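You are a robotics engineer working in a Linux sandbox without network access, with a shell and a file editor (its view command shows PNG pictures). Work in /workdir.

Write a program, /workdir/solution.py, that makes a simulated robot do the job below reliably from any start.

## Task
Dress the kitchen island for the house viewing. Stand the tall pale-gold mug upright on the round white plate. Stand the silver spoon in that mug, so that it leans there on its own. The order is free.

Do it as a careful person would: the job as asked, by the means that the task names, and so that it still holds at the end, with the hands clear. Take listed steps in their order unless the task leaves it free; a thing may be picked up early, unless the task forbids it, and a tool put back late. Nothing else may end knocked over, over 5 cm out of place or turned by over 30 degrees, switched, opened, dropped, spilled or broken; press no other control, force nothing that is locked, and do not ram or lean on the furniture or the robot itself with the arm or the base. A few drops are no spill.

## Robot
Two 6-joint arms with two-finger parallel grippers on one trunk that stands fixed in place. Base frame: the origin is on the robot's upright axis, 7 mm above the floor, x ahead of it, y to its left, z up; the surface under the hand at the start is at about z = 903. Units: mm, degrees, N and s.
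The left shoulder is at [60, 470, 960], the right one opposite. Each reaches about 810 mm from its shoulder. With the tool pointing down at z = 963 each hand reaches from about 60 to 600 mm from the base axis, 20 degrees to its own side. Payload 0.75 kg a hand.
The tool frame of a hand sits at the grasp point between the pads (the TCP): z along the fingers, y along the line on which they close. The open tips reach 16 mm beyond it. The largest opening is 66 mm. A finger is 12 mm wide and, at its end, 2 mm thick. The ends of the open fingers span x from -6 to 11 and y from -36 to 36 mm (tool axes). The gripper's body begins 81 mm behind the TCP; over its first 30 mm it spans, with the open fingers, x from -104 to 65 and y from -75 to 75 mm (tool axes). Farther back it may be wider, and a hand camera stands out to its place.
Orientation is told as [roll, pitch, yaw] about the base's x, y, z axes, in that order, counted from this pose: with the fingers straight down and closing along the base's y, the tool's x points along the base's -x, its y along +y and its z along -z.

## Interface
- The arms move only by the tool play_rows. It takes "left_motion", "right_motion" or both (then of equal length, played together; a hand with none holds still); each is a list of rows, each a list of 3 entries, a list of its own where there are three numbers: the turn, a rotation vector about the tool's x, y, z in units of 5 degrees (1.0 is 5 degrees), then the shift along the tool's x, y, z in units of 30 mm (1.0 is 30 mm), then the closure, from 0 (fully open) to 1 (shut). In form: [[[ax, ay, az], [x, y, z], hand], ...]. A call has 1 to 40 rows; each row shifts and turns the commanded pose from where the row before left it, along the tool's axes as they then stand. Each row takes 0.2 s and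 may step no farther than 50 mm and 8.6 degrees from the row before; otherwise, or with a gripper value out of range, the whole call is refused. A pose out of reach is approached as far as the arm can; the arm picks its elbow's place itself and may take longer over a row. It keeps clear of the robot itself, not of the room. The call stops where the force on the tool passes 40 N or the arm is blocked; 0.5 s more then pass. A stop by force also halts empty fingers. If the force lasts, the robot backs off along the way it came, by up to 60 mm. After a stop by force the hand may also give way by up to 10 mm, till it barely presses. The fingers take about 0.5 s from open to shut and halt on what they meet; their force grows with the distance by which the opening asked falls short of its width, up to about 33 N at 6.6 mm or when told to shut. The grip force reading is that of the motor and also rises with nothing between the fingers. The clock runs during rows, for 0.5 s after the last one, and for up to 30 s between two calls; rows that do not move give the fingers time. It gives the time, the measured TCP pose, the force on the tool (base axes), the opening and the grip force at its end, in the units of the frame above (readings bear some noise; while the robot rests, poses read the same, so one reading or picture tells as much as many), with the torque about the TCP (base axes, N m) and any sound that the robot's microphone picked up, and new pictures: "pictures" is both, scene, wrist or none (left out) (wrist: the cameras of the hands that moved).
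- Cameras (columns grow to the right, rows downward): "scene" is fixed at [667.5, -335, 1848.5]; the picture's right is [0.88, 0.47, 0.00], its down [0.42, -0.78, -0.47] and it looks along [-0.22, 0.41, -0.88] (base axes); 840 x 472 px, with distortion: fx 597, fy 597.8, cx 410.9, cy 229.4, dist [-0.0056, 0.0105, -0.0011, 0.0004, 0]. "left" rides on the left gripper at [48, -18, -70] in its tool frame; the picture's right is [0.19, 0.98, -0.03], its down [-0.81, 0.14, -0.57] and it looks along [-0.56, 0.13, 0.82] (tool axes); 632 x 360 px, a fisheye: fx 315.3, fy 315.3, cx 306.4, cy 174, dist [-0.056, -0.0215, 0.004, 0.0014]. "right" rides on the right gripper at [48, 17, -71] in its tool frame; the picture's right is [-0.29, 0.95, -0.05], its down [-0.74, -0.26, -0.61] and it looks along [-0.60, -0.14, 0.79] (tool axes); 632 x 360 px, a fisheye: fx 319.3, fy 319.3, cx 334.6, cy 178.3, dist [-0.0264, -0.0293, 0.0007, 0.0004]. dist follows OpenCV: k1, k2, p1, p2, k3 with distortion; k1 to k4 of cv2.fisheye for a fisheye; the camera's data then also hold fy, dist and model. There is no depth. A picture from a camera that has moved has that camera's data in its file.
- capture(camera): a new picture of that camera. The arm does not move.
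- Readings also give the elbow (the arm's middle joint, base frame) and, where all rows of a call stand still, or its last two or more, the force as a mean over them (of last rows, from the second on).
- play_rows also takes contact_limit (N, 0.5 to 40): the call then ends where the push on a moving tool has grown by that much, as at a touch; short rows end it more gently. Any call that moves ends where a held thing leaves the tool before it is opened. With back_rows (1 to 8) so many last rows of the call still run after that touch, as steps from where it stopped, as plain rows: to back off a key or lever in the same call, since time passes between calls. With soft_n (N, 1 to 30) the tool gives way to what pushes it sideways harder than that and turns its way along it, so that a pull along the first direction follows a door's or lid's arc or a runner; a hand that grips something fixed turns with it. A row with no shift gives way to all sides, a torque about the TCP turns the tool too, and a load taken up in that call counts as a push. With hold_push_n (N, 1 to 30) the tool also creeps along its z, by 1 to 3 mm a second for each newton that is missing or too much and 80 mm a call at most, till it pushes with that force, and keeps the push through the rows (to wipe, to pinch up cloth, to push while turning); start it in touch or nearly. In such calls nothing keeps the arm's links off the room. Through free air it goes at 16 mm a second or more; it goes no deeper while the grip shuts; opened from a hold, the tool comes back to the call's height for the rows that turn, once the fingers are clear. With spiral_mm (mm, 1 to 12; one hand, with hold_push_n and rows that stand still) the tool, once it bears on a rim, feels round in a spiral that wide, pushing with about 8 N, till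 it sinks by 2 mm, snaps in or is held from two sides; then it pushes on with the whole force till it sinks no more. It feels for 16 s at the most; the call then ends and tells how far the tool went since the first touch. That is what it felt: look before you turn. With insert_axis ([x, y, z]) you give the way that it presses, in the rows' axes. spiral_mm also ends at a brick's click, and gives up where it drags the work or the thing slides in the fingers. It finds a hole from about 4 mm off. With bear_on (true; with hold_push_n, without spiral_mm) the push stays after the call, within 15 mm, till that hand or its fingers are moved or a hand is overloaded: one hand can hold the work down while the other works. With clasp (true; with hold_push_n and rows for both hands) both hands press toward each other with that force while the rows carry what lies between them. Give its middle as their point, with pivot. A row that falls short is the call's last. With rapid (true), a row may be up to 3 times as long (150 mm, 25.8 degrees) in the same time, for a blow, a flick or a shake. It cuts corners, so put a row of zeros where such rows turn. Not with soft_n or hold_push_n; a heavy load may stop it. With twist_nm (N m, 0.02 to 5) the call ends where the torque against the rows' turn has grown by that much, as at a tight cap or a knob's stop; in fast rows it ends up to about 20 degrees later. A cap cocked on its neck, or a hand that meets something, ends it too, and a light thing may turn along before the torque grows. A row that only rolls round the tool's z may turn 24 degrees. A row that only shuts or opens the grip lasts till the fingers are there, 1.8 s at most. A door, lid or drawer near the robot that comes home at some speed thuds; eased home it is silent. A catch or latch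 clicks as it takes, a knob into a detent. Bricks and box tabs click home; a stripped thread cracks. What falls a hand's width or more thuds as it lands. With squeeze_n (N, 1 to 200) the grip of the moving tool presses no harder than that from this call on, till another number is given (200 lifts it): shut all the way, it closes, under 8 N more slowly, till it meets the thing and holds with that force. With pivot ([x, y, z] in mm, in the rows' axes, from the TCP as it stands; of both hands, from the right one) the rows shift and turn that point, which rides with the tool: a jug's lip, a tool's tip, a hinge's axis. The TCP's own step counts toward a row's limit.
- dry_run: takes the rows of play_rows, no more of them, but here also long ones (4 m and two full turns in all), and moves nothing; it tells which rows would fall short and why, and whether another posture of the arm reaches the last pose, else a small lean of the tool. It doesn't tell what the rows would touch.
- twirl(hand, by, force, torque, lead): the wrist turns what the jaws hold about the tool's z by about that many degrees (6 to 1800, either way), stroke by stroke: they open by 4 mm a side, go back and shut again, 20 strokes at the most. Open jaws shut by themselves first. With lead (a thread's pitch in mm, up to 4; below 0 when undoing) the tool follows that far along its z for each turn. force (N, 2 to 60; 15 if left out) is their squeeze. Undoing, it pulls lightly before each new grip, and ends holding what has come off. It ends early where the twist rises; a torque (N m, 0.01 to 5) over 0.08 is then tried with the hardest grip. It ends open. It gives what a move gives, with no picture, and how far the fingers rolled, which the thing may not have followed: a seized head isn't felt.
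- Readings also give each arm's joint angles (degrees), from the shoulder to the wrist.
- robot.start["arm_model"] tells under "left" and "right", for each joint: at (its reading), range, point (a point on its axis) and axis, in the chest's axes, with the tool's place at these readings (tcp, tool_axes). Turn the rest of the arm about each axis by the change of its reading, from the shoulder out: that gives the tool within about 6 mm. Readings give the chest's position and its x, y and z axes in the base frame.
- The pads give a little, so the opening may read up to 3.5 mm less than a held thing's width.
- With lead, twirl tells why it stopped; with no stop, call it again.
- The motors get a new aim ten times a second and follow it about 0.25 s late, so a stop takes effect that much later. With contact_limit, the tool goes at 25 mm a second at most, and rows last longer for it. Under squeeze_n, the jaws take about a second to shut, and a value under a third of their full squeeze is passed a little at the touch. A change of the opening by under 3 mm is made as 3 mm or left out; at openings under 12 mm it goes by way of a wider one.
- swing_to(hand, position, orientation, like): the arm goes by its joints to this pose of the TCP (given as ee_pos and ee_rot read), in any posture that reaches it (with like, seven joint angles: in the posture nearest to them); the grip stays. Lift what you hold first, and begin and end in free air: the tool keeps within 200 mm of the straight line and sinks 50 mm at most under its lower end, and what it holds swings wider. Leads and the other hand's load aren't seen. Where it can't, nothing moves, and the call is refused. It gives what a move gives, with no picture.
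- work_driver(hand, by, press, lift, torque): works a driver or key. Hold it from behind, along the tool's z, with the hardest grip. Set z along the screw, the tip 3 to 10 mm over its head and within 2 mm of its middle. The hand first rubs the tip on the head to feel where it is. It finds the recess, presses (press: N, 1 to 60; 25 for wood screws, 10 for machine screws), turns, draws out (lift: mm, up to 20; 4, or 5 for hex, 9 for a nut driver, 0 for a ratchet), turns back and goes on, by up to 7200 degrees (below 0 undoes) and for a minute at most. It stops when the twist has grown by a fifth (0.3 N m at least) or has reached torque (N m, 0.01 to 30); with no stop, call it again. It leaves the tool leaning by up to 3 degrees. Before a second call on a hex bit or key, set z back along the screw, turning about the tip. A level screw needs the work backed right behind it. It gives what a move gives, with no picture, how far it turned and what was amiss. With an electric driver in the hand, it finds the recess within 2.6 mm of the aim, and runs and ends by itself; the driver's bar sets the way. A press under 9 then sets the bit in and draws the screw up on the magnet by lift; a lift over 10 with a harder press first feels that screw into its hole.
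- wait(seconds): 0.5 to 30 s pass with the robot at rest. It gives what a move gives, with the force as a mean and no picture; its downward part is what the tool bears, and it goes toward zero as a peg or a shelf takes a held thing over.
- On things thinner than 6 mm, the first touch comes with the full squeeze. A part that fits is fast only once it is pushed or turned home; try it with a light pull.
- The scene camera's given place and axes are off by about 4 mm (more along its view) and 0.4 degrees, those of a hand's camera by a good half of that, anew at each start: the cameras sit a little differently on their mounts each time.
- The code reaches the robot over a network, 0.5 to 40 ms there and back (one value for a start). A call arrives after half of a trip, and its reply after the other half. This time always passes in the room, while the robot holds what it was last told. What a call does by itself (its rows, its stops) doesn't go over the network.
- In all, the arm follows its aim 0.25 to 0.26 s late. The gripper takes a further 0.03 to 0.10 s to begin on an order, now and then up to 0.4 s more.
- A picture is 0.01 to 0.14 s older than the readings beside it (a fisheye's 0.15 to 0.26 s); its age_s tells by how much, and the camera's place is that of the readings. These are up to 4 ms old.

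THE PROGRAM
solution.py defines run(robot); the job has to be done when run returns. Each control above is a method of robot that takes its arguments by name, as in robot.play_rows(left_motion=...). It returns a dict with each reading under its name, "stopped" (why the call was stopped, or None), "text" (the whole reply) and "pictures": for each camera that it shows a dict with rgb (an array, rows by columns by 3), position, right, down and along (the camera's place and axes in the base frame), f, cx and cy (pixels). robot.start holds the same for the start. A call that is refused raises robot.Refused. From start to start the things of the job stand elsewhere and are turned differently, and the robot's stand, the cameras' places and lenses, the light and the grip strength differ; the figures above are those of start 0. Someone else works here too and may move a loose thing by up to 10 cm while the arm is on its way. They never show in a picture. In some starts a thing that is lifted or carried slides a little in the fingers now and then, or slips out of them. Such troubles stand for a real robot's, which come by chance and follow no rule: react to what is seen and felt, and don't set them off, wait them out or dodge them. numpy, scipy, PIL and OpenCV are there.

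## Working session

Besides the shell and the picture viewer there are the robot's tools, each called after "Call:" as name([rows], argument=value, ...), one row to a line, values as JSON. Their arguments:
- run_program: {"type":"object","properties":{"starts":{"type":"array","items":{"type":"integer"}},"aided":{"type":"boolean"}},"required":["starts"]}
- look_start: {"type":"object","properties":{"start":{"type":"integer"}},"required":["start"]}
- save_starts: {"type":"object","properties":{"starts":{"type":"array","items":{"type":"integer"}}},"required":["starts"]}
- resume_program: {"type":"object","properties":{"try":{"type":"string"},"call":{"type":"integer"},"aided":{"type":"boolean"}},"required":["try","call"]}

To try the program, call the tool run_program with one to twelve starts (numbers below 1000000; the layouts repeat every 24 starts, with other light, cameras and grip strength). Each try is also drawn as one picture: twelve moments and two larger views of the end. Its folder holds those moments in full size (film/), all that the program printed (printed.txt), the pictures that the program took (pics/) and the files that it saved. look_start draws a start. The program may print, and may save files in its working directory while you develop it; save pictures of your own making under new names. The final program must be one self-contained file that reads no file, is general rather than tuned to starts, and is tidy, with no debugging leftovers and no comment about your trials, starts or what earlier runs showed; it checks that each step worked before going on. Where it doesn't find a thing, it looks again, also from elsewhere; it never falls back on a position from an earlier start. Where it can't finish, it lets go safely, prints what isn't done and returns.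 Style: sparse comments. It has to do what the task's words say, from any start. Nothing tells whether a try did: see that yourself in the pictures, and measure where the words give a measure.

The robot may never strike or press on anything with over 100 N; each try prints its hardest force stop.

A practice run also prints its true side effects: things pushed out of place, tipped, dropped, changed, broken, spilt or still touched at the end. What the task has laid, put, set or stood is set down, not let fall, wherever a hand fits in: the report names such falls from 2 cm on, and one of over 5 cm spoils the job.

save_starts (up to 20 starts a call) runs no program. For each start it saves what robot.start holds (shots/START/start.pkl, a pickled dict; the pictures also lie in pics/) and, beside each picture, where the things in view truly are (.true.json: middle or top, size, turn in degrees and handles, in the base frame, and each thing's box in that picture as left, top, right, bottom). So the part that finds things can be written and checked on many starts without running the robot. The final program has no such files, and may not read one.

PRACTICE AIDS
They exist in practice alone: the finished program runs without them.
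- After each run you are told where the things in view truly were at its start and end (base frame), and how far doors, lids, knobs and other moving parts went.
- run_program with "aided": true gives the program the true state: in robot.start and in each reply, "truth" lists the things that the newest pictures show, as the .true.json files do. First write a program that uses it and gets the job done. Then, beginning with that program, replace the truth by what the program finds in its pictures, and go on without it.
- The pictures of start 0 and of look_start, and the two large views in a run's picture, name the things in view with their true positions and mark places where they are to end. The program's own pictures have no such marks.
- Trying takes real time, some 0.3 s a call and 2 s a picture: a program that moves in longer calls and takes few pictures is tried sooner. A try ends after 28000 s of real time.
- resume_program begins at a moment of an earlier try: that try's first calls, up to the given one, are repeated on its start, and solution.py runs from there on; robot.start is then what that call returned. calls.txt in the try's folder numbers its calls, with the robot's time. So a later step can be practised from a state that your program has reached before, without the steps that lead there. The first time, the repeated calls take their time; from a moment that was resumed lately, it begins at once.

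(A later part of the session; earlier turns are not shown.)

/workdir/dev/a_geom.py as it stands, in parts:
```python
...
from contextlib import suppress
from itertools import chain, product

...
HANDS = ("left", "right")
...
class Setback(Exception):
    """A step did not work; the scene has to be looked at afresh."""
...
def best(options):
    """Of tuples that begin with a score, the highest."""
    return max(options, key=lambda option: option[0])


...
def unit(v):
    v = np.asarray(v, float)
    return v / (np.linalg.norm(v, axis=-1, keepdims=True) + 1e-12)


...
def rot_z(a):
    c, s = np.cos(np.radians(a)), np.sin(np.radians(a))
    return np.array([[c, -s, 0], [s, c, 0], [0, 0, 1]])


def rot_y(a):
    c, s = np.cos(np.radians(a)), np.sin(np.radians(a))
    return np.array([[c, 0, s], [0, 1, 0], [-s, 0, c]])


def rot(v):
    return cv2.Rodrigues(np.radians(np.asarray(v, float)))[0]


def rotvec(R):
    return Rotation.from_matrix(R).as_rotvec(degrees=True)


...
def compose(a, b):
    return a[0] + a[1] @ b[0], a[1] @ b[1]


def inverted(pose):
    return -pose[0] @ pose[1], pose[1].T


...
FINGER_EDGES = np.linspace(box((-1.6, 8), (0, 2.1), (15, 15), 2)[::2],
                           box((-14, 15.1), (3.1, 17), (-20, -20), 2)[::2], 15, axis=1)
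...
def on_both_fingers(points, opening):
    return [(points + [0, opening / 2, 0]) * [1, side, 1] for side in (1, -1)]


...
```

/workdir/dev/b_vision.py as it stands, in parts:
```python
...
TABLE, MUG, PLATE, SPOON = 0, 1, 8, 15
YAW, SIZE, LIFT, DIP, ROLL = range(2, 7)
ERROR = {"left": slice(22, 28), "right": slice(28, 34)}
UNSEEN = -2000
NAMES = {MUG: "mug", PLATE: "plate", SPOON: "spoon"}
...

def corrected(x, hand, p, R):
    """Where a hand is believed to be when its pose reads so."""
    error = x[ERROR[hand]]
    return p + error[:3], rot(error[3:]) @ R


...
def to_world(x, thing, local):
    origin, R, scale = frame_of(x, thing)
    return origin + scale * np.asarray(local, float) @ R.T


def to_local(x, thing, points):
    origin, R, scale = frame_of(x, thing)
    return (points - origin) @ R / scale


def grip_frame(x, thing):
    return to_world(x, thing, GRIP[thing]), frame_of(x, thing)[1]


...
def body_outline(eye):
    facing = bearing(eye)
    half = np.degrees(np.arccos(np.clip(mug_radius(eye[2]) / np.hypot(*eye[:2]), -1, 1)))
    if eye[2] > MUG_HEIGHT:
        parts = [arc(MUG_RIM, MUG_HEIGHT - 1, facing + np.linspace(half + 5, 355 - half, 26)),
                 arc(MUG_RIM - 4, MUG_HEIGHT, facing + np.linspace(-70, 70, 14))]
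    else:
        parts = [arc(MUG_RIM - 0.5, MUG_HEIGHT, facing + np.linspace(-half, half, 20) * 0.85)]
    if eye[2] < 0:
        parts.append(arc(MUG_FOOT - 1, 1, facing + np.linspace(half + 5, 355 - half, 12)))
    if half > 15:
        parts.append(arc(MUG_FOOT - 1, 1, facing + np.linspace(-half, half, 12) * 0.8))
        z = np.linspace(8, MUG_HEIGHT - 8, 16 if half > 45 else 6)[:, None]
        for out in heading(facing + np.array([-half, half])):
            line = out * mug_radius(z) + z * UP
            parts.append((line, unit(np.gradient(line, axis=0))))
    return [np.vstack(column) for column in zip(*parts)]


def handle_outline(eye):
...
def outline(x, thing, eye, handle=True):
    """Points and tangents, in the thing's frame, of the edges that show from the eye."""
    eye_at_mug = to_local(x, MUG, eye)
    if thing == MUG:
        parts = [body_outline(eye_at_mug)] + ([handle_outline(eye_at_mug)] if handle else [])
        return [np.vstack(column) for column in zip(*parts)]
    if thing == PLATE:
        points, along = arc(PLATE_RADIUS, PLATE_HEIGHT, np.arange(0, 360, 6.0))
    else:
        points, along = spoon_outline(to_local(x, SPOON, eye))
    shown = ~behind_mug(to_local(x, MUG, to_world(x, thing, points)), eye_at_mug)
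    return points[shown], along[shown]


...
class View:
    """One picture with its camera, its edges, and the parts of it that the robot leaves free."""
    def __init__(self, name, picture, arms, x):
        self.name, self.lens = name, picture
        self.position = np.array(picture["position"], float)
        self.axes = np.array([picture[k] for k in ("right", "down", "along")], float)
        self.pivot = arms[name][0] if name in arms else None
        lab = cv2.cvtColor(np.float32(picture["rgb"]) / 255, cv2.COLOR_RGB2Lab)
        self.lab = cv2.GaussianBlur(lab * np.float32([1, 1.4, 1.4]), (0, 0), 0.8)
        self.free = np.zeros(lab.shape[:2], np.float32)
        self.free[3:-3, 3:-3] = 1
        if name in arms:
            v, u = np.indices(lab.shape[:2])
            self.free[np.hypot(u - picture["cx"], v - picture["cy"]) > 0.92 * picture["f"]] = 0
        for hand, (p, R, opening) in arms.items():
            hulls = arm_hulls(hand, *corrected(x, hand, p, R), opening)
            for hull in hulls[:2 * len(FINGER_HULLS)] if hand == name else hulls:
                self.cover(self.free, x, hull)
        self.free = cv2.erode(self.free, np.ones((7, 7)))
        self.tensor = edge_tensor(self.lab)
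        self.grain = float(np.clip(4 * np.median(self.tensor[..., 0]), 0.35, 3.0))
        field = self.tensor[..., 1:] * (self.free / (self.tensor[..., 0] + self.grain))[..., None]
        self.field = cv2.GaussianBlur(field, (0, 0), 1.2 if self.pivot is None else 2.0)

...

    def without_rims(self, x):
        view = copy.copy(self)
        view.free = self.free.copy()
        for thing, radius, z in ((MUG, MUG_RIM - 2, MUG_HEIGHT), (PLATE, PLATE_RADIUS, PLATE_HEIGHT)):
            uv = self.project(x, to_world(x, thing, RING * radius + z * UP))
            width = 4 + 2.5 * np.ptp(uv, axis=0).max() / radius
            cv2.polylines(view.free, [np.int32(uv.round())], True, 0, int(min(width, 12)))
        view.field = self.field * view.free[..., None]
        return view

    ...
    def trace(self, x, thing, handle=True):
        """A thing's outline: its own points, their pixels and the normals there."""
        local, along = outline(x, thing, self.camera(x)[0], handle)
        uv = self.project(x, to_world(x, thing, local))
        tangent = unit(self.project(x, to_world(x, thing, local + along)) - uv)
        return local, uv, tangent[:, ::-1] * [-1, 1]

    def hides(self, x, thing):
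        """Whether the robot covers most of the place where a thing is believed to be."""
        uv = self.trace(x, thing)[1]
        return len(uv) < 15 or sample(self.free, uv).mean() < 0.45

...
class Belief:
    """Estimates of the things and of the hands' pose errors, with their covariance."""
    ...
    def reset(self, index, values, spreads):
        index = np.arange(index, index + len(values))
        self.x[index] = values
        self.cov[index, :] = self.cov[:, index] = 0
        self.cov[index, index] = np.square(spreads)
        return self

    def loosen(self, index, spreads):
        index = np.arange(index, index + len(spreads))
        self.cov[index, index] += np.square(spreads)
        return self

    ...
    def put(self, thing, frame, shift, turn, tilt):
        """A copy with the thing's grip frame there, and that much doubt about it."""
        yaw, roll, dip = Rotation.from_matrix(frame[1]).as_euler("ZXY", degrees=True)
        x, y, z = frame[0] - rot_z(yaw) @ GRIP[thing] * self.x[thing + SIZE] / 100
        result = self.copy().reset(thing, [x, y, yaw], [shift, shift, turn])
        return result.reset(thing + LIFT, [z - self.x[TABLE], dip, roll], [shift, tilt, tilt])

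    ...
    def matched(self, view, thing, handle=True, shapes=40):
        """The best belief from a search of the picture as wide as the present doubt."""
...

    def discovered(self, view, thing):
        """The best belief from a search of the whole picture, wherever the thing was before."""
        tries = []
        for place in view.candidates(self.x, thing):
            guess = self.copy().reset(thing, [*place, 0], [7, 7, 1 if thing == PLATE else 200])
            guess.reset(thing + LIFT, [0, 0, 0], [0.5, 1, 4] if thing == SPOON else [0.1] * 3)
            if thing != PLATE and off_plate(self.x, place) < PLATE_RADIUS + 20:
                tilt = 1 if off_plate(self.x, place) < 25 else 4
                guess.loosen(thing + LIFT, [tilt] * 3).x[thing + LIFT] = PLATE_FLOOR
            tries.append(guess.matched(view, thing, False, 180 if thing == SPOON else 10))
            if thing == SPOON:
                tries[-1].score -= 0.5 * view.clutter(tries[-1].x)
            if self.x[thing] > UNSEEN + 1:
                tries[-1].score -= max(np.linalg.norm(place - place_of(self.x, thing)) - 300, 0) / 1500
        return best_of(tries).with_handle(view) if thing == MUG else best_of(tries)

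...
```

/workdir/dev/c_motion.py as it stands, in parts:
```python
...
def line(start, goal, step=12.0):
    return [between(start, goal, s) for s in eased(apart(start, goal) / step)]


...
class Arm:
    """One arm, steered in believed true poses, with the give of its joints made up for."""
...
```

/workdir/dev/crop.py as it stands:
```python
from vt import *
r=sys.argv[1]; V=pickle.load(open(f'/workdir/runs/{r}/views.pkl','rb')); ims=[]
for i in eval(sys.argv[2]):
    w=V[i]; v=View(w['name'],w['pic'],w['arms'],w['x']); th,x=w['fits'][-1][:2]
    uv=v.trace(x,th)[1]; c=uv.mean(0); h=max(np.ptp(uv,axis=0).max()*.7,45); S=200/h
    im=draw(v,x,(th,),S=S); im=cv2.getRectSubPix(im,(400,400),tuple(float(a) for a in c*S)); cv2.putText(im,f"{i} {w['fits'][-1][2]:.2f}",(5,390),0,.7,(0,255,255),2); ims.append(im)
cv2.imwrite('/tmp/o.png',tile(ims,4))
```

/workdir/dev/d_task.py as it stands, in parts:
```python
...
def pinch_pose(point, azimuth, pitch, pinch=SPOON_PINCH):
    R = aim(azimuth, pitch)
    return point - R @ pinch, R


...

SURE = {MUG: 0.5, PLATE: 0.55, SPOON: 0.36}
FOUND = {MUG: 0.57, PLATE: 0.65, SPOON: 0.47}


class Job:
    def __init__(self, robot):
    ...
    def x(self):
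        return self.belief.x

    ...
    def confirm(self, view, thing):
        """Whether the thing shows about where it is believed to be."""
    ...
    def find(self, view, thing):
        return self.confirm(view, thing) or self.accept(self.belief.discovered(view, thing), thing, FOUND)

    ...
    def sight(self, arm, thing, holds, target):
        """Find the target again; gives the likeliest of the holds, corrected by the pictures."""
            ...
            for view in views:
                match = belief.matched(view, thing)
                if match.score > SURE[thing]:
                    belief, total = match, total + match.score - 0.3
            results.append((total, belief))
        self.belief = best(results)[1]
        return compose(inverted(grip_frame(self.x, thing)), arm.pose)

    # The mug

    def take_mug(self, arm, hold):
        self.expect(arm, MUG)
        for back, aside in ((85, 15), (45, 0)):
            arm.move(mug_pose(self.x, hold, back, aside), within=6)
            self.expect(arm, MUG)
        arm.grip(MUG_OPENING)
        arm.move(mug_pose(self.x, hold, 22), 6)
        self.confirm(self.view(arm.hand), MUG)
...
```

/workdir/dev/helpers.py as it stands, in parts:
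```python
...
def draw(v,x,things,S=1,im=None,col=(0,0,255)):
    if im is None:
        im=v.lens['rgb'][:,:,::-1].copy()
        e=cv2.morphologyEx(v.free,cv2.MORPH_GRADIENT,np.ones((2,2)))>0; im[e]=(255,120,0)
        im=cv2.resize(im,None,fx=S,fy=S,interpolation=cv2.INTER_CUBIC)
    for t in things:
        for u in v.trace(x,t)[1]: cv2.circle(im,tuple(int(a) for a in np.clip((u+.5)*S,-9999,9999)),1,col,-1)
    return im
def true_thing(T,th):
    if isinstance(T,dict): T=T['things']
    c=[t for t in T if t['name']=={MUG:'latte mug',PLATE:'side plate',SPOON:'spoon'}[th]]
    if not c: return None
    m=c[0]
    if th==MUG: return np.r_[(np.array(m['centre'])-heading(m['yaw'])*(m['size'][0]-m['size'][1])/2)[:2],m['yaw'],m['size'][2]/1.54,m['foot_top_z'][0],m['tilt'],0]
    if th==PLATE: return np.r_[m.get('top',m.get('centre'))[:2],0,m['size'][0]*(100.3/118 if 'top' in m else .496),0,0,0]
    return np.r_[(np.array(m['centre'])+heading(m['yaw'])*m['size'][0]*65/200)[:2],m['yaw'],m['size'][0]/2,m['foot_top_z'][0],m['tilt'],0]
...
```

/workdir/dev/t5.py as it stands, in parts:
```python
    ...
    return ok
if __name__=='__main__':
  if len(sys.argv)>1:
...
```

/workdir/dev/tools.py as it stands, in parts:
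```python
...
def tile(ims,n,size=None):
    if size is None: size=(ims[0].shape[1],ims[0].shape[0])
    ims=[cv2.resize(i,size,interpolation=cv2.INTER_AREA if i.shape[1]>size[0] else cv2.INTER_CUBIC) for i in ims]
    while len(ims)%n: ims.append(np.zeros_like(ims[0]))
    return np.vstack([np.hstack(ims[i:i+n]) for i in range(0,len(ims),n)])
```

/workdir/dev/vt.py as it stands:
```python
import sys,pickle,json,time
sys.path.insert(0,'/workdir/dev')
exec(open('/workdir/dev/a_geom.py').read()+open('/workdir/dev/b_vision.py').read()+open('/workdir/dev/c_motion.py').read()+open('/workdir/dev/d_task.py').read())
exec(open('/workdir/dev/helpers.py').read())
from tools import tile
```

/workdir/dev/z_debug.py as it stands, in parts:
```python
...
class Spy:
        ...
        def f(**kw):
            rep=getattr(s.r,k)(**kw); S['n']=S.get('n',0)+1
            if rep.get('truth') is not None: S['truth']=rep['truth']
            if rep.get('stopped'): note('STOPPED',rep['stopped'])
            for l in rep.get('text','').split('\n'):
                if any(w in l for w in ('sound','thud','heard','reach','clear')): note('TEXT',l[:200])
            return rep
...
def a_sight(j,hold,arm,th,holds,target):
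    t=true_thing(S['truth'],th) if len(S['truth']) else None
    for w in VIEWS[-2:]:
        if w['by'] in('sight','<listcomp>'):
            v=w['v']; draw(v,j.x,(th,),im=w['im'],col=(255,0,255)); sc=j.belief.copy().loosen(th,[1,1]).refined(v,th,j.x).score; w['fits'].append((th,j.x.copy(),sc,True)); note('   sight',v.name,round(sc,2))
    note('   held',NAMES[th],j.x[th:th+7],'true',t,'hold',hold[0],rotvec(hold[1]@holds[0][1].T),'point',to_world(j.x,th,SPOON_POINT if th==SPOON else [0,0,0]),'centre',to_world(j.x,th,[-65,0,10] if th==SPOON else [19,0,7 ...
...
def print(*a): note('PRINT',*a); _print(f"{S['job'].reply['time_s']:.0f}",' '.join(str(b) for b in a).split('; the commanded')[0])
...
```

```bash
cd /workdir && cat > dev/t17.py <<'E'
from vt import *
import glob,re,os
ANCHOR=os.environ.get('ANCHOR','1')=='1'
class FA:
    parked=False
    def __init__(s,j,h): s.job=j; s.hand=h
    pose=Arm.pose
class FJ(Job):
    def __init__(s): s.arms={h:FA(s,h) for h in HANDS}; s.error_limit=99
    def view(s,c): w=s.q[c]; return View(w['name'],w['pic'],w['arms'],s.x)
def one(f):
    V=pickle.load(open(f,'rb')); out=[]; hold=None; j=FJ(); pitch=112
    for i,w in enumerate(V):
        if w['by']=='expect' and w['fits'] and w['fits'][-1][0]==SPOON:
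            z=rot_z(w['x'][SPOON+YAW]).T@w['arms'][w['name']][1][:,2]; pitch=np.degrees(np.arctan2(-z[2],-z[0]))
        if w['by'] not in('sight','<listcomp>'): hold=None; continue
        if w['name']!='scene' or not w['fits'] or w['fits'][-1][0]!=SPOON or not len(w['truth']): continue
        j.q={'scene':w}; two=V[i+1]['by']==w['by'] and V[i+1]['name']!='scene'
        if two: j.q[V[i+1]['name']]=V[i+1]
        j.belief=Belief(w['x'],w['cov'])
        for h in HANDS: a=j.arms[h]; a.reading=w['arms'][h][:2]; a.width=w['arms'][h][2]; a.parked=not two
        arm=min(j.arms.values(),key=lambda a:a.width); look=hold is not None and not ANCHOR
        if not look: hold=pinch_pose(0,180,pitch)
        twists = (90, -90) if arm.width < 4 and not look else (0,)
        holds = [compose((0, rot([twist, 0, 0]) @ rot_y(-droop)), hold) for droop in (0, 18, 36) for twist in twists]
        try: hold=j.sight(arm,SPOON,holds,MUG)
        except Setback: continue
        T=w['truth']; T=T['things'] if isinstance(T,dict) else T; t=[t for t in T if t['name']=='spoon']; m=true_thing(T,MUG)
        if not t or m is None: continue
        t=t[0]; off=np.r_[j.x[1:3]-m[:2],j.x[0]+j.x[MUG+LIFT]-m[4]]; e=to_world(j.x,SPOON,[-65,0,10])-t['centre']-off
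        ax=unit(np.array(t['centre'])-t['handles'][0]); P=t['centre']+ax*t['size'][0]*.49
        ep=to_world(j.x,SPOON,[33,0,10])-P-off
        out.append((f[5:-10].replace('start',''),i,*e,*ep,two,getattr(j,'total',0)))
    return out
def report(tag):
    from multiprocessing import Pool
    R=sum(Pool(2).map(one,sorted(sum([glob.glob(f'runs/{r}/views.pkl') for r in sys.argv[1:]],[])),1),[])
    E=np.array([r[2:] for r in R]); M=np.c_[np.hypot(E[:,0],E[:,1]),abs(E[:,2]),np.hypot(E[:,3],E[:,4])]
    print(tag,len(R),'mean',E.mean(0),'p50',np.percentile(M,50,0),'p90',np.percentile(M,90,0),'max',M.max(0))
    for k in np.argsort(-M[:,0]-M[:,2])[:7]: print('  ',R[k][0],R[k][1],np.int_(E[k,:7]),E[k,7].round(2))
    pickle.dump(R,open('/tmp/t17.pkl','wb'))
if __name__=='__main__': report('')
E
export OMP_NUM_THREADS=1; time ANCHOR=0 python3 dev/t17.py '04[3-7]*' '03[0-5]*'; python3 dev/t17.py '04[3-7]*' '03[0-5]*'
```

```text
 112 mean [ 0.1  0.5 -1.1  4.2 -0.8  0.4  0.9  0. ] p50 [3.5 2.2 4.5] p90 [13.   8.  18.5] max [26.8 16.4 70. ]
   047_103 19 [ 21 -16 -16  64 -27  -5   1] 0.0
   047_103 21 [ 19 -10 -11  53 -28 -19   1] 0.0
   045_111 19 [ 17 -13  -8  26 -18  -6   1] 0.0
   045_111 17 [ 17 -14  -6  24 -17  -5   1] 0.0
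   047_103 17 [  6  -9  -8  36 -16  -1   1] 0.0
   045_111 15 [ 14 -12  -1  14 -17  -3   1] 0.0
   045_108 15 [ 12  -6  -6  21 -11  -3   1] 0.0
 112 mean [-0.8  2.3  1.8  1.3  2.1  3.1  0.9  0. ] p50 [4.4 3.2 5.6] p90 [15.4  9.1 20. ] max [26.7 31.1 46.7]
   043_104 104 [ 2 16 26 28 36 43  1] 0.0
   043_104 102 [ 1 16 24 23 37 38  1] 0.0
   043_104 100 [ 0 15 23 20 33 33  1] 0.0
   047_103 49 [ 5 26 28 -2 26 24  1] 0.0
   045_111 17 [ 15 -13  -5  21 -15  -4   1] 0.0
   045_111 19 [ 15 -12  -6  21 -15  -5   1] 0.0
   046_107 37 [-14  10   7 -19  15   8   1] 0.0
real	0m55.127s
user	1m45.859s
sys	0m1.211s
```

```bash
cd /workdir && cat > dev/t21.py <<'E'
from t17 import *
import t17
P={}
def sight(self, arm, thing, holds, target):
    other = self.other(arm)
    views = [self.view(camera) for camera in ["scene"] + [other.hand] * (not other.parked)]
    [self.confirm(view, target) for view in views]
    views, results = [view.without_rims(self.x) if thing == SPOON else view for view in views], []
    for hold,order in product(holds,[views,views[::-1]][P['o']]):
        belief = self.belief.put(thing, compose(arm.pose, inverted(hold)), P['s'], 4 if thing == MUG else 0.1, P['t'])
        total = 0.15*(hold is holds[0])
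        for view in order:
            match = belief.matched(view, thing,shapes=P.get('n',40))
            if match.score > P.get('sure',.36):
                belief, total = match, total + (match.score - 0.3)*(P.get('w',1) if view.name=='scene' else 1)
        results.append((total, belief))
    self.total,self.belief = best(results)
    return compose(inverted(grip_frame(self.x, thing)), arm.pose)
FJ.sight=sight
if __name__=='__main__':
  for p in eval(os.environ['P']):
    P.clear(); P.update(p); report(p)
E
export OMP_NUM_THREADS=1; P="[dict(o=slice(0,2),s=11,t=4),dict(o=slice(1,2),s=11,t=4)]" python3 dev/t21.py '04[3-7]*' '03[0-5]*'
```

```text
{'o': slice(0, 2, None), 's': 11, 't': 4} 112 mean [-0.2  0.5  0.5  1.7  1.5  1.8  0.9  0.5] p50 [2.6 2.4 4.3] p90 [12.4  6.7 16.9] max [22.5 26.6 46.7]
   043_104 104 [ 2 16 26 28 36 43  1] 0.15
   043_104 102 [ 1 16 24 23 37 38  1] 0.15
   045_111 17 [ 17 -14  -6  22 -15  -4   1] 0.4
   045_111 19 [ 16 -13  -6  21 -16  -6   1] 0.39
   045_111 15 [ 11 -16  -7  20 -18  -4   1] 0.37
   045_108 17 [ 14  -8  -7  23 -17  -5   1] 0.26
   047_103 15 [ 7 -9 -1 21 -9  3  1] 0.5
{'o': slice(1, 2, None), 's': 11, 't': 4} 112 mean [-0.3  0.8  0.9  1.6  1.9  2.2  0.9  0.5] p50 [2.7 3.1 4.6] p90 [12.4  7.1 16.9] max [22.5 26.6 46.7]
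   043_104 104 [ 2 16 26 28 36 43  1] 0.15
   043_104 102 [ 1 16 24 23 37 38  1] 0.15
   043_104 100 [ 0 15 23 20 33 33  1] 0.15
   045_111 17 [ 17 -14  -6  22 -15  -4   1] 0.4
   045_111 19 [ 16 -13  -6  21 -16  -6   1] 0.39
   045_111 15 [ 11 -16  -7  20 -18  -4   1] 0.37
   045_108 17 [ 14  -8  -7  23 -17  -5   1] 0.26
```

```bash
cd /workdir && python3 dev/crop.py 045_start111 "range(15,17)"; cp /tmp/o.png /tmp/a.png; python3 dev/crop.py 045_start108 "range(15,17)"; cp /tmp/o.png /tmp/b.png; python3 dev/crop.py 043_start104 "range(100,102)"; cp /tmp/o.png /tmp/c.png;  python3 dev/crop.py 046_start107 "range(37,39)"; python3 -c "
import cv2,numpy as np
a=[cv2.imread(f'/tmp/{k}.png')[:400,:800] for k in 'abco']; cv2.imwrite('/tmp/o.png',np.vstack([np.hstack(a[:2]),np.hstack(a[2:])]))"
```

```text
(no output)
```

View /tmp/o.png

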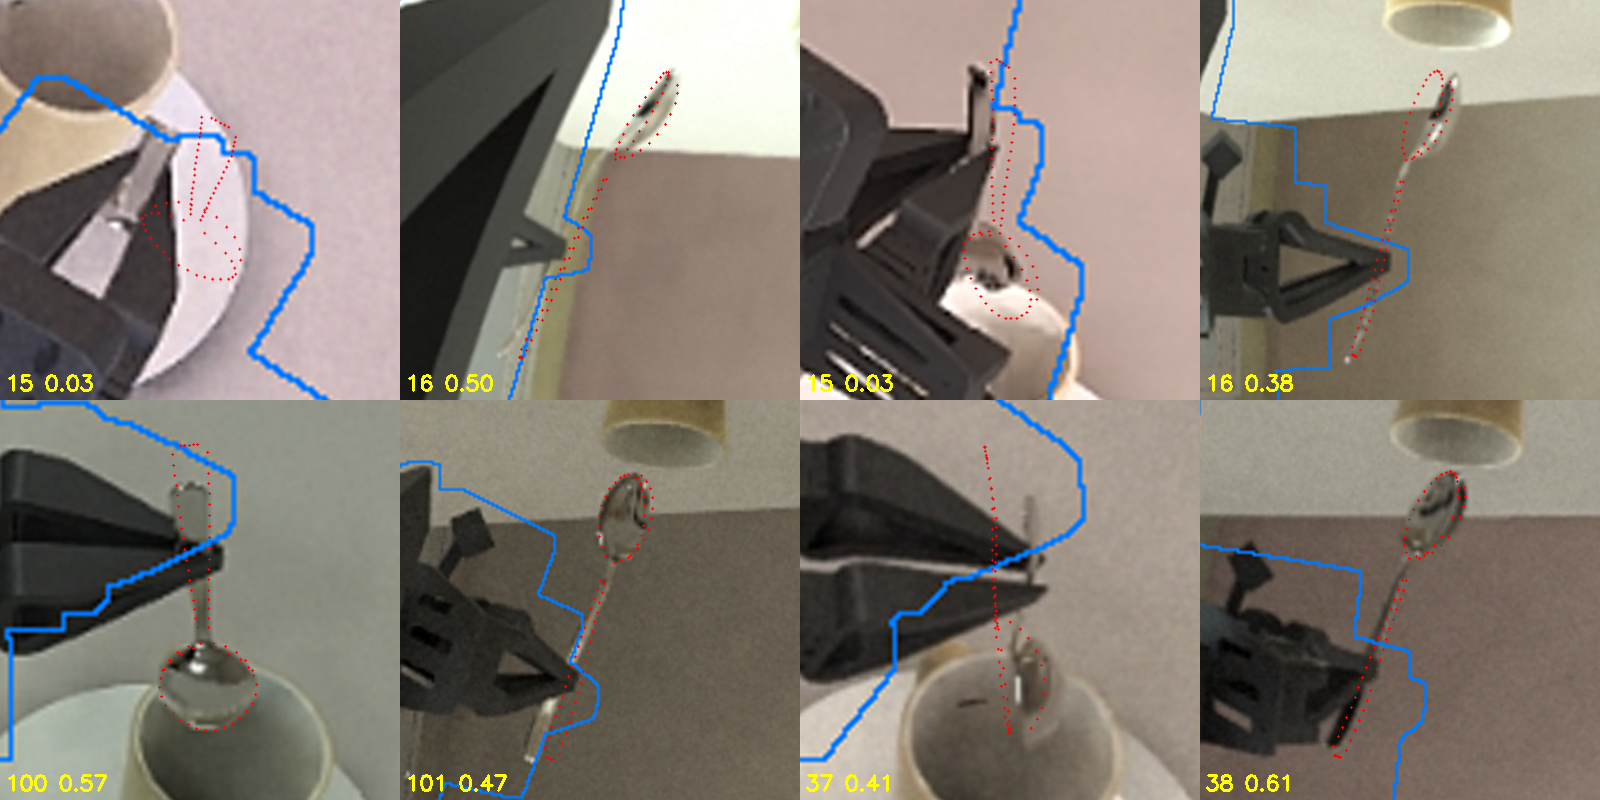

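```bash
cd /workdir && mkdir -p old/v26 && cp dev/[abcd]_*.py old/v26/ && python3 - <<'E'
import sys; sys.path.insert(0,'dev'); from ed import sub
sub('b',
('''ERROR = {"left": slice(22, 28), "right": slice(28, 34)}
''','''ERROR = {"left": slice(22, 28), "right": slice(28, 34)}
FINGERS, OPENING = 34, 41
'''),
('''GRIP = {MUG: np.array([74.3, 0, 94.5]), PLATE: np.zeros(3), SPOON: np.array([-101.0, 0, 7.7])}
''','''GRIP = {MUG: np.array([74.3, 0, 94.5]), PLATE: np.zeros(3), SPOON: np.array([-101.0, 0, 7.7]), FINGERS: np.zeros(3)}
'''),
('''def outline(x, thing, eye, handle=True):
''','''def fingers_outline(eye, opening):
    lines = []
    for edges in on_both_fingers(FINGER_EDGES, opening):
        tips, roots = edges[:, 0], edges[:, 0] + 1.35 * (edges[:, -1] - edges[:, 0])
        a, _, _, b = np.argsort(unit(roots - eye) @ np.cross((roots - tips).mean(0), eye - roots.mean(0)))
        lines += [np.linspace(roots[a], tips[a], 12), np.linspace(tips[a], tips[b], 5)[1:-1],
                  np.linspace(tips[b], roots[b], 12)]
    return strokes(lines)


def outline(x, thing, eye, handle=True):
'''),
('''    return np.vstack(lines), np.vstack([unit(np.gradient(line, axis=0)) for line in lines])
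''','''    return strokes(lines)
'''),
('''def body_outline(eye):
''','''def strokes(lines):
    return np.vstack(lines), np.vstack([unit(np.gradient(line, axis=0)) for line in lines])


def body_outline(eye):
'''),
('''    eye_at_mug = to_local(x, MUG, eye)
''','''    if thing == FINGERS:
        return fingers_outline(to_local(x, FINGERS, eye), x[OPENING])
    eye_at_mug = to_local(x, MUG, eye)
'''),
("reach, thing == PLATE)","reach, thing in (PLATE, FINGERS))"),
('''            x = np.r_[908, np.tile([UNSEEN, 0, 0, 96, 0, 0, 0], 3), np.zeros(12)]
            cov = np.diag(np.r_[8, np.tile([1, 1, 1, 6, 0.1, 0.1, 0.1], 3), np.tile(self.HAND_SPREAD, 2)] ** 2)
            x[SPOON + SIZE] -= 2.7
''','''            x = np.r_[908, np.tile([UNSEEN, 0, 0, 96, 0, 0, 0], 3), np.zeros(20)]
            spreads = np.r_[8, np.tile([1, 1, 1, 6, 0.1, 0.1, 0.1], 3), np.tile(self.HAND_SPREAD, 2), [0.1] * 8]
            x[[SPOON + SIZE, FINGERS + SIZE]], cov = (93.3, 100), np.diag(spreads ** 2)
'''))
E
cat > dev/t22.py <<'E'
from t17 import *
def ext(w):
    x=np.r_[w['x'][:34],0,0,0,100,0,0,0,0]; c=np.eye(42)*.01; c[:34,:34]=w['cov'][:34,:34]; return Belief(x,c)
ims=[]
for r,i in [('047_start103',15),('047_start103',21),('045_start111',15),('045_start108',15),('043_start104',100),('046_start107',37)]:
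    V=pickle.load(open(f'runs/{r}/views.pkl','rb')); b=ext(V[i]); A=V[i]['arms']; h=min(A,key=lambda h:A[h][2])
    views=[View(w['name'],w['pic'],{k:a for k,a in A.items() if k!=h},b.x) for w in V[i:i+2]]
    for v in views:
        m=b.matched(v,MUG)
        if m.score>.5: b=m
    b=b.put(FINGERS,A[h][:2],12,3,3).reset(OPENING,[A[h][2]],[.1]); sc=[]
    for v in views: b=b.matched(v,FINGERS); sc.append(round(b.score,2))
    f=grip_frame(b.x,FINGERS); print(r,i,sc,f[0]-A[h][0],rotvec(f[1]@A[h][1].T),'was',V[i]['x'][ERROR[h]])
    for v in views:
        _,uv,n=v.trace(b.x,FINGERS); c=uv.mean(0); hh=max(np.ptp(uv,axis=0).max()*.8,30); S=200/hh
        im=draw(v,b.x,(FINGERS,),S=S)
        for u,k in zip(uv[::3],n[::3]): cv2.line(im,tuple(np.int_((u+.5)*S).tolist()),tuple(np.int_((u+.5)*S+8*k).tolist()),(0,255,0))
        ims.append(cv2.getRectSubPix(im,(400,400),tuple(float(a) for a in c*S)))
cv2.imwrite('/tmp/o.png',cv2.resize(tile(ims,4),None,fx=.85,fy=.85,interpolation=cv2.INTER_AREA))
E
python3 dev/t22.py
```

```text
047_start103 15 [np.float64(0.27), np.float64(0.43)] [-22.  -22.7   1.6] [-2.9 -3.4  0. ] was [ 0.6  3.5  5.3 -0.8 -0.2  0.6]
047_start103 21 [np.float64(0.41), np.float64(0.28)] [-13.  -11.9   9. ] [-3.4 -1.7 -2.4] was [ 0.8  3.6  4.9 -0.9 -0.2  0.6]
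045_start111 15 [np.float64(0.17), 0.0] [-14.4   3.7  -6.3] [0.2 0.2 2.1] was [ 0.2  4.8 -0.7 -1.  -0.7 -1.4]
045_start108 15 [np.float64(0.24), np.float64(0.35)] [-26.8 -10.9   6.8] [-1.2 -0.9  1.6] was [ 0.  -0.9  2.1 -1.   0.1 -1.5]
043_start104 100 [np.float64(0.3), np.float64(0.22)] [-10.8  -6.7 -12.5] [-1.5 -1.1 -0.2] was [-1.2  7.9  5.2  0.8  0.7  1.4]
046_start107 37 [np.float64(0.29), np.float64(0.14)] [ -6.7 -16.4  -5.7] [-1.9 -1.2  1.3] was [ 1.6  5.7  8.3  1.6  1.5 -0.5]
```

View /tmp/o.png

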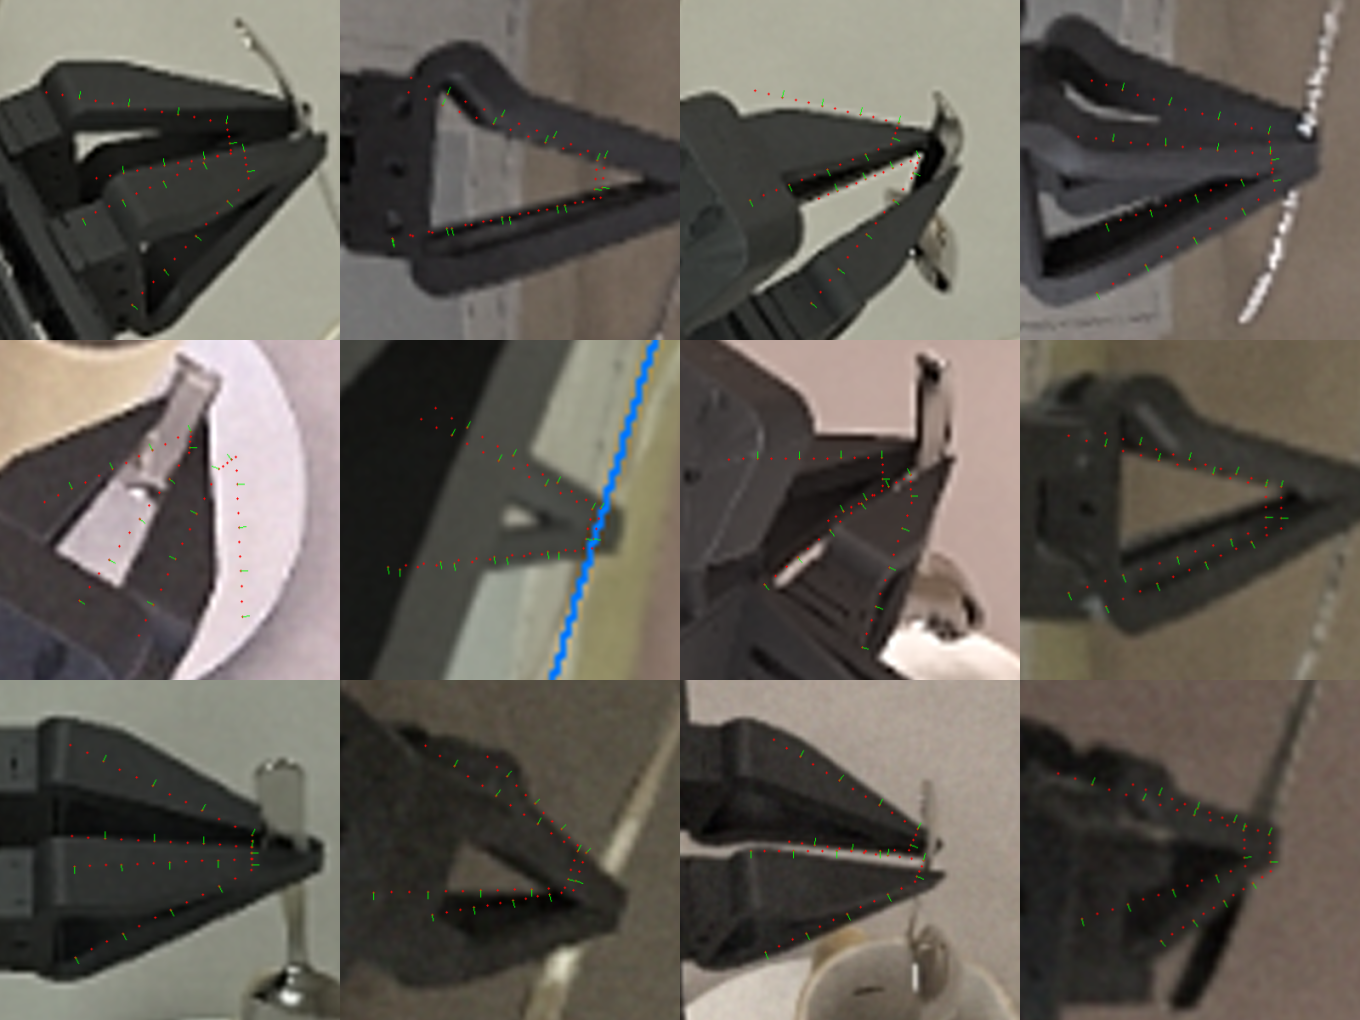

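```bash
cd /workdir && sed -i 's/a, _, _, b = np.argsort/b, _, _, a = np.argsort/' dev/b_vision.py && python3 dev/t22.py
```

```text
047_start103 15 [np.float64(0.56), np.float64(0.75)] [-1.7 -4.1 -2.2] [2.3 2.2 0.3] was [ 0.6  3.5  5.3 -0.8 -0.2  0.6]
047_start103 21 [np.float64(0.62), np.float64(0.56)] [-2.  -6.1  2.8] [ 1.1  2.2 -0.1] was [ 0.8  3.6  4.9 -0.9 -0.2  0.6]
045_start111 15 [np.float64(0.8), np.float64(0.38)] [-13.4  16.   -5.3] [-0.1  0.4  1.3] was [ 0.2  4.8 -0.7 -1.  -0.7 -1.4]
045_start108 15 [np.float64(0.62), np.float64(0.69)] [-8.   1.4 -1.2] [2.3 1.2 0.5] was [ 0.  -0.9  2.1 -1.   0.1 -1.5]
043_start104 100 [np.float64(0.46), np.float64(0.46)] [-2.  -0.4 -7.6] [ 0.7  1.  -1.2] was [-1.2  7.9  5.2  0.8  0.7  1.4]
046_start107 37 [np.float64(0.79), np.float64(0.38)] [  0.7 -16.   -8.2] [ 4.9  0.9 -2.4] was [ 1.6  5.7  8.3  1.6  1.5 -0.5]
```

View /tmp/o.png

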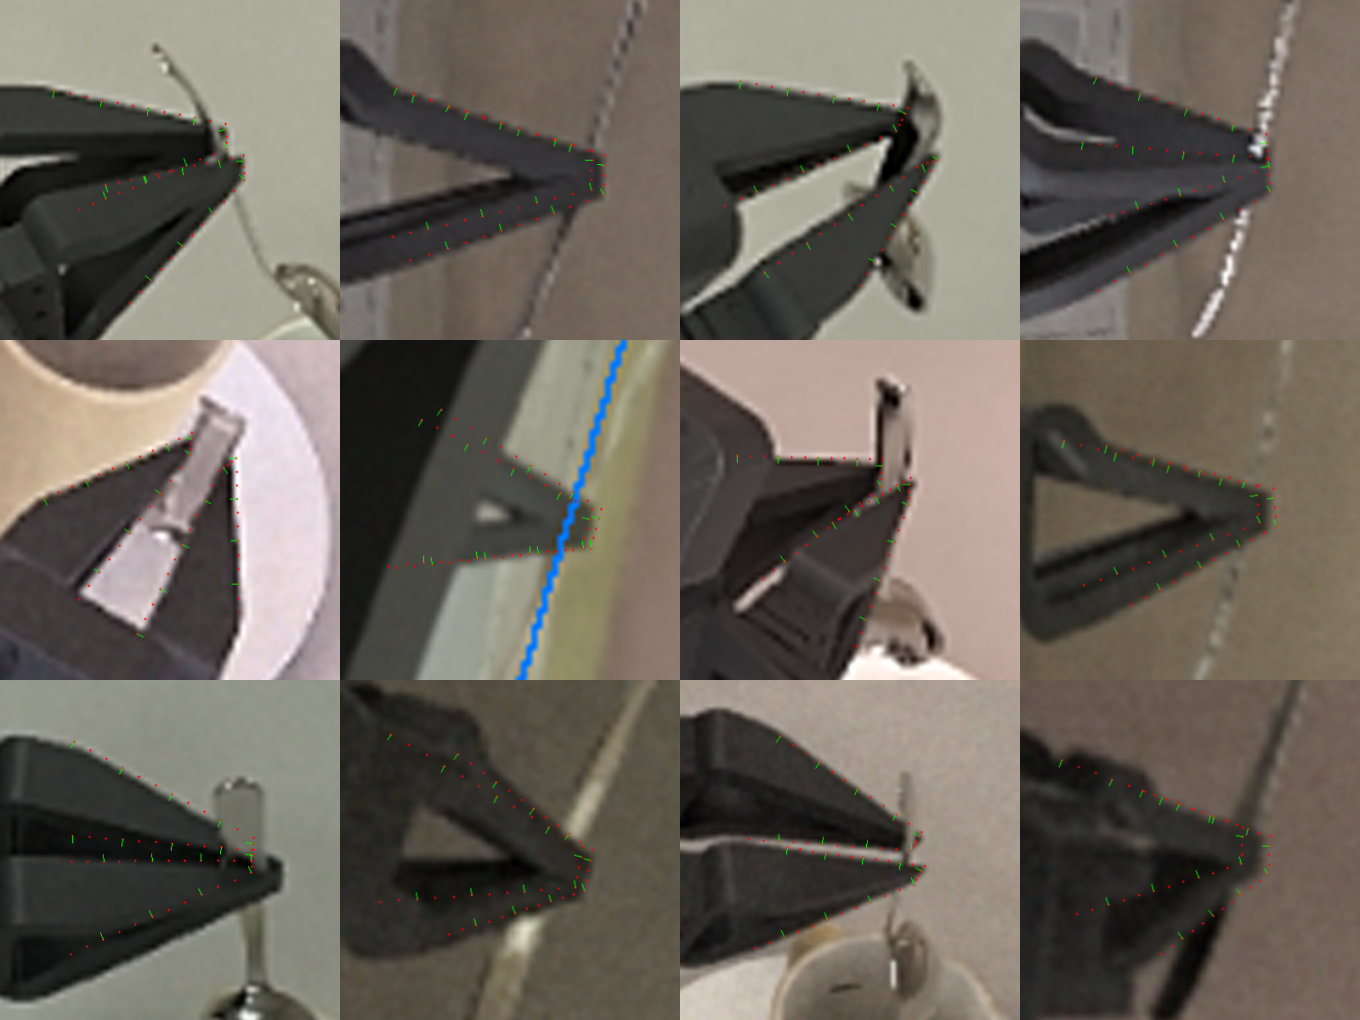

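```bash
cd /workdir && python3 - <<'E'
import sys; sys.path.insert(0,'dev'); from ed import sub
s=open('dev/b_vision.py').read()
i=s.index('def fingers_outline'); j=s.index('def outline(')
sub('b',(s[i:j],'''def fingers_outline(eye, opening):
    corners, parts = [], []
    for edges in on_both_fingers(FINGER_EDGES, opening):
        tips, roots = edges[:, 0], edges[:, 0] + 1.35 * (edges[:, -1] - edges[:, 0])
        a, _, _, b = np.argsort(unit(roots - eye) @ np.cross(eye - roots.mean(0), (roots - tips).mean(0)))
        corners.append(np.array([roots[a], tips[a], tips[b], roots[b]]))
    for own, other in (corners, corners[::-1]):
        points, along = strokes([np.linspace(*own[i:i + 2], count)[1:-1] for i, count in enumerate((18, 6, 18))])
        shown = ((points - eye) @ unit(np.cross(other[:-1] - eye, other[1:] - eye)).T).min(1) < 0.5
        parts.append((points[shown], along[shown]))
    return joined(parts)


'''),
('''            parts.append((line, unit(np.gradient(line, axis=0))))
    return [np.vstack(column) for column in zip(*parts)]
''','''            parts.append(strokes([line]))
    return joined(parts)
'''),
('''        parts = [body_outline(eye_at_mug)] + ([handle_outline(eye_at_mug)] if handle else [])
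        return [np.vstack(column) for column in zip(*parts)]
''','''        return joined([body_outline(eye_at_mug)] + ([handle_outline(eye_at_mug)] if handle else []))
'''),
('''def strokes(lines):
    return np.vstack(lines), np.vstack([unit(np.gradient(line, axis=0)) for line in lines])
''','''def joined(parts):
    return [np.vstack(column) for column in zip(*parts)]


def strokes(lines):
    return joined((line, unit(np.gradient(line, axis=0))) for line in lines)
'''),
('''        self.name, self.lens = name, picture
''','''        self.name, self.lens, self.arms = name, picture, arms
'''),
('''    def without_rims(self, x):
''','''    def masking(self, x, hands):
        return View(self.name, self.lens, {hand: self.arms[hand] for hand in hands}, x)

    def without_rims(self, x):
'''),
('''    def discovered(self, view, thing):
''','''    def sighted(self, views, thing):
        """Total score and belief from matching the pictures one after the other, in the better order."""
        results = []
        for order in permutations(views):
            total, belief = 0.0, self
            for view in order:
                match = belief.matched(view, thing)
                if match.score > SURE[thing]:
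                    total, belief = total + match.score - 0.3, match
            results.append((total, belief))
        return best(results)

    def discovered(self, view, thing):
'''),
('''

def corrected(''','''SURE = {MUG: 0.5, PLATE: 0.55, SPOON: 0.36, FINGERS: 0.42}
FOUND = {MUG: 0.57, PLATE: 0.65, SPOON: 0.47}


def corrected('''))
sub('a',("chain, product","chain, permutations, product"))
s=open('dev/d_task.py').read()
i=s.index('    def sight('); j=s.index('    # The mug\n')
sub('d',(s[i:j],'''    def views_of(self, arm, target):
        """Pictures of a hand's surroundings, in which its target has been found again."""
        other = self.other(arm)
        views = [self.view(camera) for camera in ["scene"] + [other.hand] * (not other.parked)]
        if not (any([self.confirm(view, target) for view in views]) or any(self.find(view, target) for view in views)
                or all(view.hides(self.x, target) for view in views)):
            raise Setback(f"the {NAMES[target]} is not to be seen")
        return views

    def sight_hand(self, arm, views):
        """Measure a hand's error by where its fingers show."""
        guess = self.belief.put(FINGERS, arm.reading, 12, 2, 2).reset(OPENING, [arm.width], [0.1])
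        _, self.belief = guess.sighted([view.masking(self.x, [self.other(arm).hand]) for view in views], FINGERS)
        (p, R), (p_read, R_read) = grip_frame(self.x, FINGERS), arm.reading
        self.belief.reset(ERROR[arm.hand].start, np.r_[p - p_read, rotvec(R @ R_read.T)], Belief.HAND_SPREAD / 2)

    def sight(self, arm, views, thing, holds, doubts):
        """The likeliest of the holds, corrected by the pictures; the first is the expected one."""
        results = [self.belief.put(thing, compose(arm.pose, inverted(hold)), *doubts).sighted(views, thing)
                   for hold in holds]
        _, self.belief = best((total + 0.15 * (i == 0), belief) for i, (total, belief) in enumerate(results))
        return compose(inverted(grip_frame(self.x, thing)), arm.pose)

    def sight_mug(self, arm, hold):
        slips = [(hold[0], hold[1] @ rot_y(slip)) for slip in (0, -15, 15, -30, 30, -45, 45)]
        return self.sight(arm, self.views_of(arm, PLATE), MUG, slips, (8, 4, 5))

    def sight_spoon(self, arm, hold):
        views = self.views_of(arm, MUG)
        self.sight_hand(arm, views)
        views = [view.masking(self.x, HANDS).without_rims(self.x) for view in views]
        slips = [compose((0, rot([twist, 0, 0]) @ rot_y(-droop)), hold)
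                 for droop in (0, 14, 28, 42) for twist in ((90, -90) if arm.width < 4 else (0,))]
        return self.sight(arm, views, SPOON, slips, (3.5, 0.1, 4))

'''),
('''SURE = {MUG: 0.5, PLATE: 0.55, SPOON: 0.36}
FOUND = {MUG: 0.57, PLATE: 0.65, SPOON: 0.47}


''',''))
s=open('dev/t17.py').read()
i=s.index("        if not look: hold"); j=s.index("        except Setback")
s=s[:i]+"        try: hold=j.sight_spoon(arm,pinch_pose(0,180,pitch))\n"+s[j:]
s=s.replace("j.belief=Belief(w['x'],w['cov'])","j.belief=ext(w)").replace("def one(f)",'''def ext(w):
    x=np.r_[w['x'][:34],0,0,0,100,0,0,0,0]; c=np.eye(42)*.01; c[:34,:34]=w['cov'][:34,:34]; return Belief(x,c)
def one(f)''').replace("two,getattr(j,'total',0)))","two,arm.width,*(hold[0]-pinch_pose(0,180,pitch)[0]),*rotvec(hold[1]@pinch_pose(0,180,pitch)[1].T)))").replace("np.int_(E[k,:7]),E[k,7].round(2)","np.int_(E[k])").replace("'mean',E.mean(0)","'med',np.median(E,0)")
open('dev/t17.py','w').write(s)
E
grep -n -B3 -A3 "^SURE" dev/b_vision.py | cut -c1-80; export OMP_NUM_THREADS=1; python3 dev/t22.py;  python3 dev/t17.py '04[3-7]*' '03[0-5]*'
```

```text
22-UNSEEN = -2000
23-NAMES = {MUG: "mug", PLATE: "plate", SPOON: "spoon"}
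24-GRIP = {MUG: np.array([74.3, 0, 94.5]), PLATE: np.zeros(3), SPOON: np.array([
25:SURE = {MUG: 0.5, PLATE: 0.55, SPOON: 0.36, FINGERS: 0.42}
26-FOUND = {MUG: 0.57, PLATE: 0.65, SPOON: 0.47}
27-
28-
047_start103 15 [np.float64(0.76), np.float64(0.89)] [-1.6 -4.4 -2.2] [1.9 2.  0.2] was [ 0.6  3.5  5.3 -0.8 -0.2  0.6]
047_start103 21 [np.float64(0.65), np.float64(0.86)] [-2.  -6.2  2.9] [ 1.5  2.4 -0.2] was [ 0.8  3.6  4.9 -0.9 -0.2  0.6]
045_start111 15 [np.float64(0.83), np.float64(0.32)] [-13.9  15.5  -4.7] [-0.1  0.6  1.3] was [ 0.2  4.8 -0.7 -1.  -0.7 -1.4]
045_start108 15 [np.float64(0.71), np.float64(0.92)] [-8.4  0.5 -0.8] [2.1 0.8 0.2] was [ 0.  -0.9  2.1 -1.   0.1 -1.5]
043_start104 100 [np.float64(0.84), np.float64(0.7)] [ 6.8 -4.4 -6.5] [ 1.4  0.1 -1.4] was [-1.2  7.9  5.2  0.8  0.7  1.4]
046_start107 37 [np.float64(0.84), np.float64(0.53)] [  0.6 -16.4  -7.8] [ 5.3  0.7 -2.9] was [ 1.6  5.7  8.3  1.6  1.5 -0.5]
 112 med [-0.6 -0.6  0.8  0.6  0.1  1.2  1.   8.8 -1.2  0.4 -0.2  0.1 -3.3  0.4] p50 [2.1 3.  4.2] p90 [ 5.6  8.3 10.5] max [12.3 16.6 43.1]
   043_104 104 [12  0 16 39 17 33  1  1  0 -8 -8 89  0  0]
   045_109 30 [ -3   2   0 -11  17   0   0   1   0  -4 -10  89   3   2]
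   045_112 48 [-4  1  3 -9 14  5  1  1  0 -9 -5 89  1  2]
   045_109 31 [-3  3  0 -9 14  0  0  1  0 -3 -9 89  4  2]
   045_109 29 [  0   1   0  -6  16  -2   0   1   0  -4 -10  90   5   1]
   043_104 82 [ -1  -5  -3  -2 -13  -3   1   8  -1  -1  -2   0   0  -1]
   045_112 50 [ -4   1   2  -7  12   3   1   1   0 -10  -6  89   1   1]
```

```bash
cd /workdir && python3 - <<'E'
import sys; sys.path.insert(0,'dev'); from ed import sub
sub('d',('''        results = [self.belief.put(thing, compose(arm.pose, inverted(hold)), *doubts).sighted(views, thing)
                   for hold in holds]
''','''        guesses = [self.belief.put(thing, compose(arm.pose, inverted(hold)), *doubts) for hold in holds]
        results = [guess.loosen(thing + LIFT, [8]).sighted(views, thing) for guess in guesses]
'''))
E
export OMP_NUM_THREADS=1; python3 dev/t17.py '04[3-7]*' '03[0-5]*' '02*'
```

```text
 131 med [-0.6 -0.8  0.2  1.   0.1  1.3  1.   9.  -2.7  0.2 -0.8  0.1 -3.4  0. ] p50 [2.2 2.7 4.4] p90 [ 8.   9.1 12.8] max [16.5 22.9 31.1]
   022_13 25 [  5  14  15  13  25  14   0   1 -22  -6  -4  89  -5  -7]
   043_104 104 [10 -5  9 30 -2 17  1  1 -3 -6 -7 88 12  0]
   022_13 26 [  6  11  14  13  22  15   0   1 -26  -6  -6  90  -4  -6]
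   022_0 13 [ -7 -14  17  -9 -20  17   1  11   0   0   0   0   0   0]
   043_104 102 [ 9 -4  8 27  1 16  1  1 -2 -6 -8 89 10 -1]
   022_0 19 [ -3 -12  21   1 -14  24   1  11  -6   0   2   1  -1  -3]
   022_0 17 [ -3 -10  22   2 -13  26   1  11  -4   0   3   1  -2  -3]
```

```bash
cd /workdir && cat > dev/t22.py <<'E'
from t17 import *
ims=[]
for r,i in eval(sys.argv[1]):
    V=pickle.load(open(f"runs/{r.replace('_','_start')}/views.pkl",'rb')); w=V[i]; j=FJ(); j.q={'scene':w}; two=V[i+1]['by']==w['by'] and V[i+1]['name']!='scene'
    if two: j.q[V[i+1]['name']]=V[i+1]
    j.belief=ext(w)
    for h in HANDS: a=j.arms[h]; a.reading=w['arms'][h][:2]; a.width=w['arms'][h][2]; a.parked=not two
    arm=min(j.arms.values(),key=lambda a:a.width); j.sight_spoon(arm,pinch_pose(0,180,112)); print(j.x[22:34])
    for c in (list(j.q)*2)[:2]:
        v=j.view(c); uv=np.vstack([v.trace(j.x,t)[1] for t in (FINGERS,SPOON)]); c=uv.mean(0); hh=max(np.ptp(uv,axis=0).max()*.7,30); S=200/hh
        ims.append(cv2.getRectSubPix(draw(v,j.x,(FINGERS,SPOON,MUG),S=S),(400,400),tuple(float(a) for a in c*S)))
cv2.imwrite('/tmp/o.png',cv2.resize(tile(ims,4),None,fx=.85,fy=.85,interpolation=cv2.INTER_AREA))
E
python3 dev/t22.py "[('022_0',17),('043_104',104),('045_109',30),('045_112',48)]"
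```

```text
[  4.8   1.4 -10.9  -1.1   1.4   0.1   1.3  -8.3  -7.    0.2   1.3  -0.7]
[-13.7   3.2   3.5  -4.5  -2.5   2.4   7.8  -7.3  -4.9   0.4   0.8  -0.9]
[13.8  4.3 10.3 -0.4  0.   0.1  0.   0.   0.   0.   0.   0. ]
[ -1.1   2.6  -2.5   2.1  -1.7   0.8   6.8 -13.1   1.6   0.8   0.9  -0. ]
```

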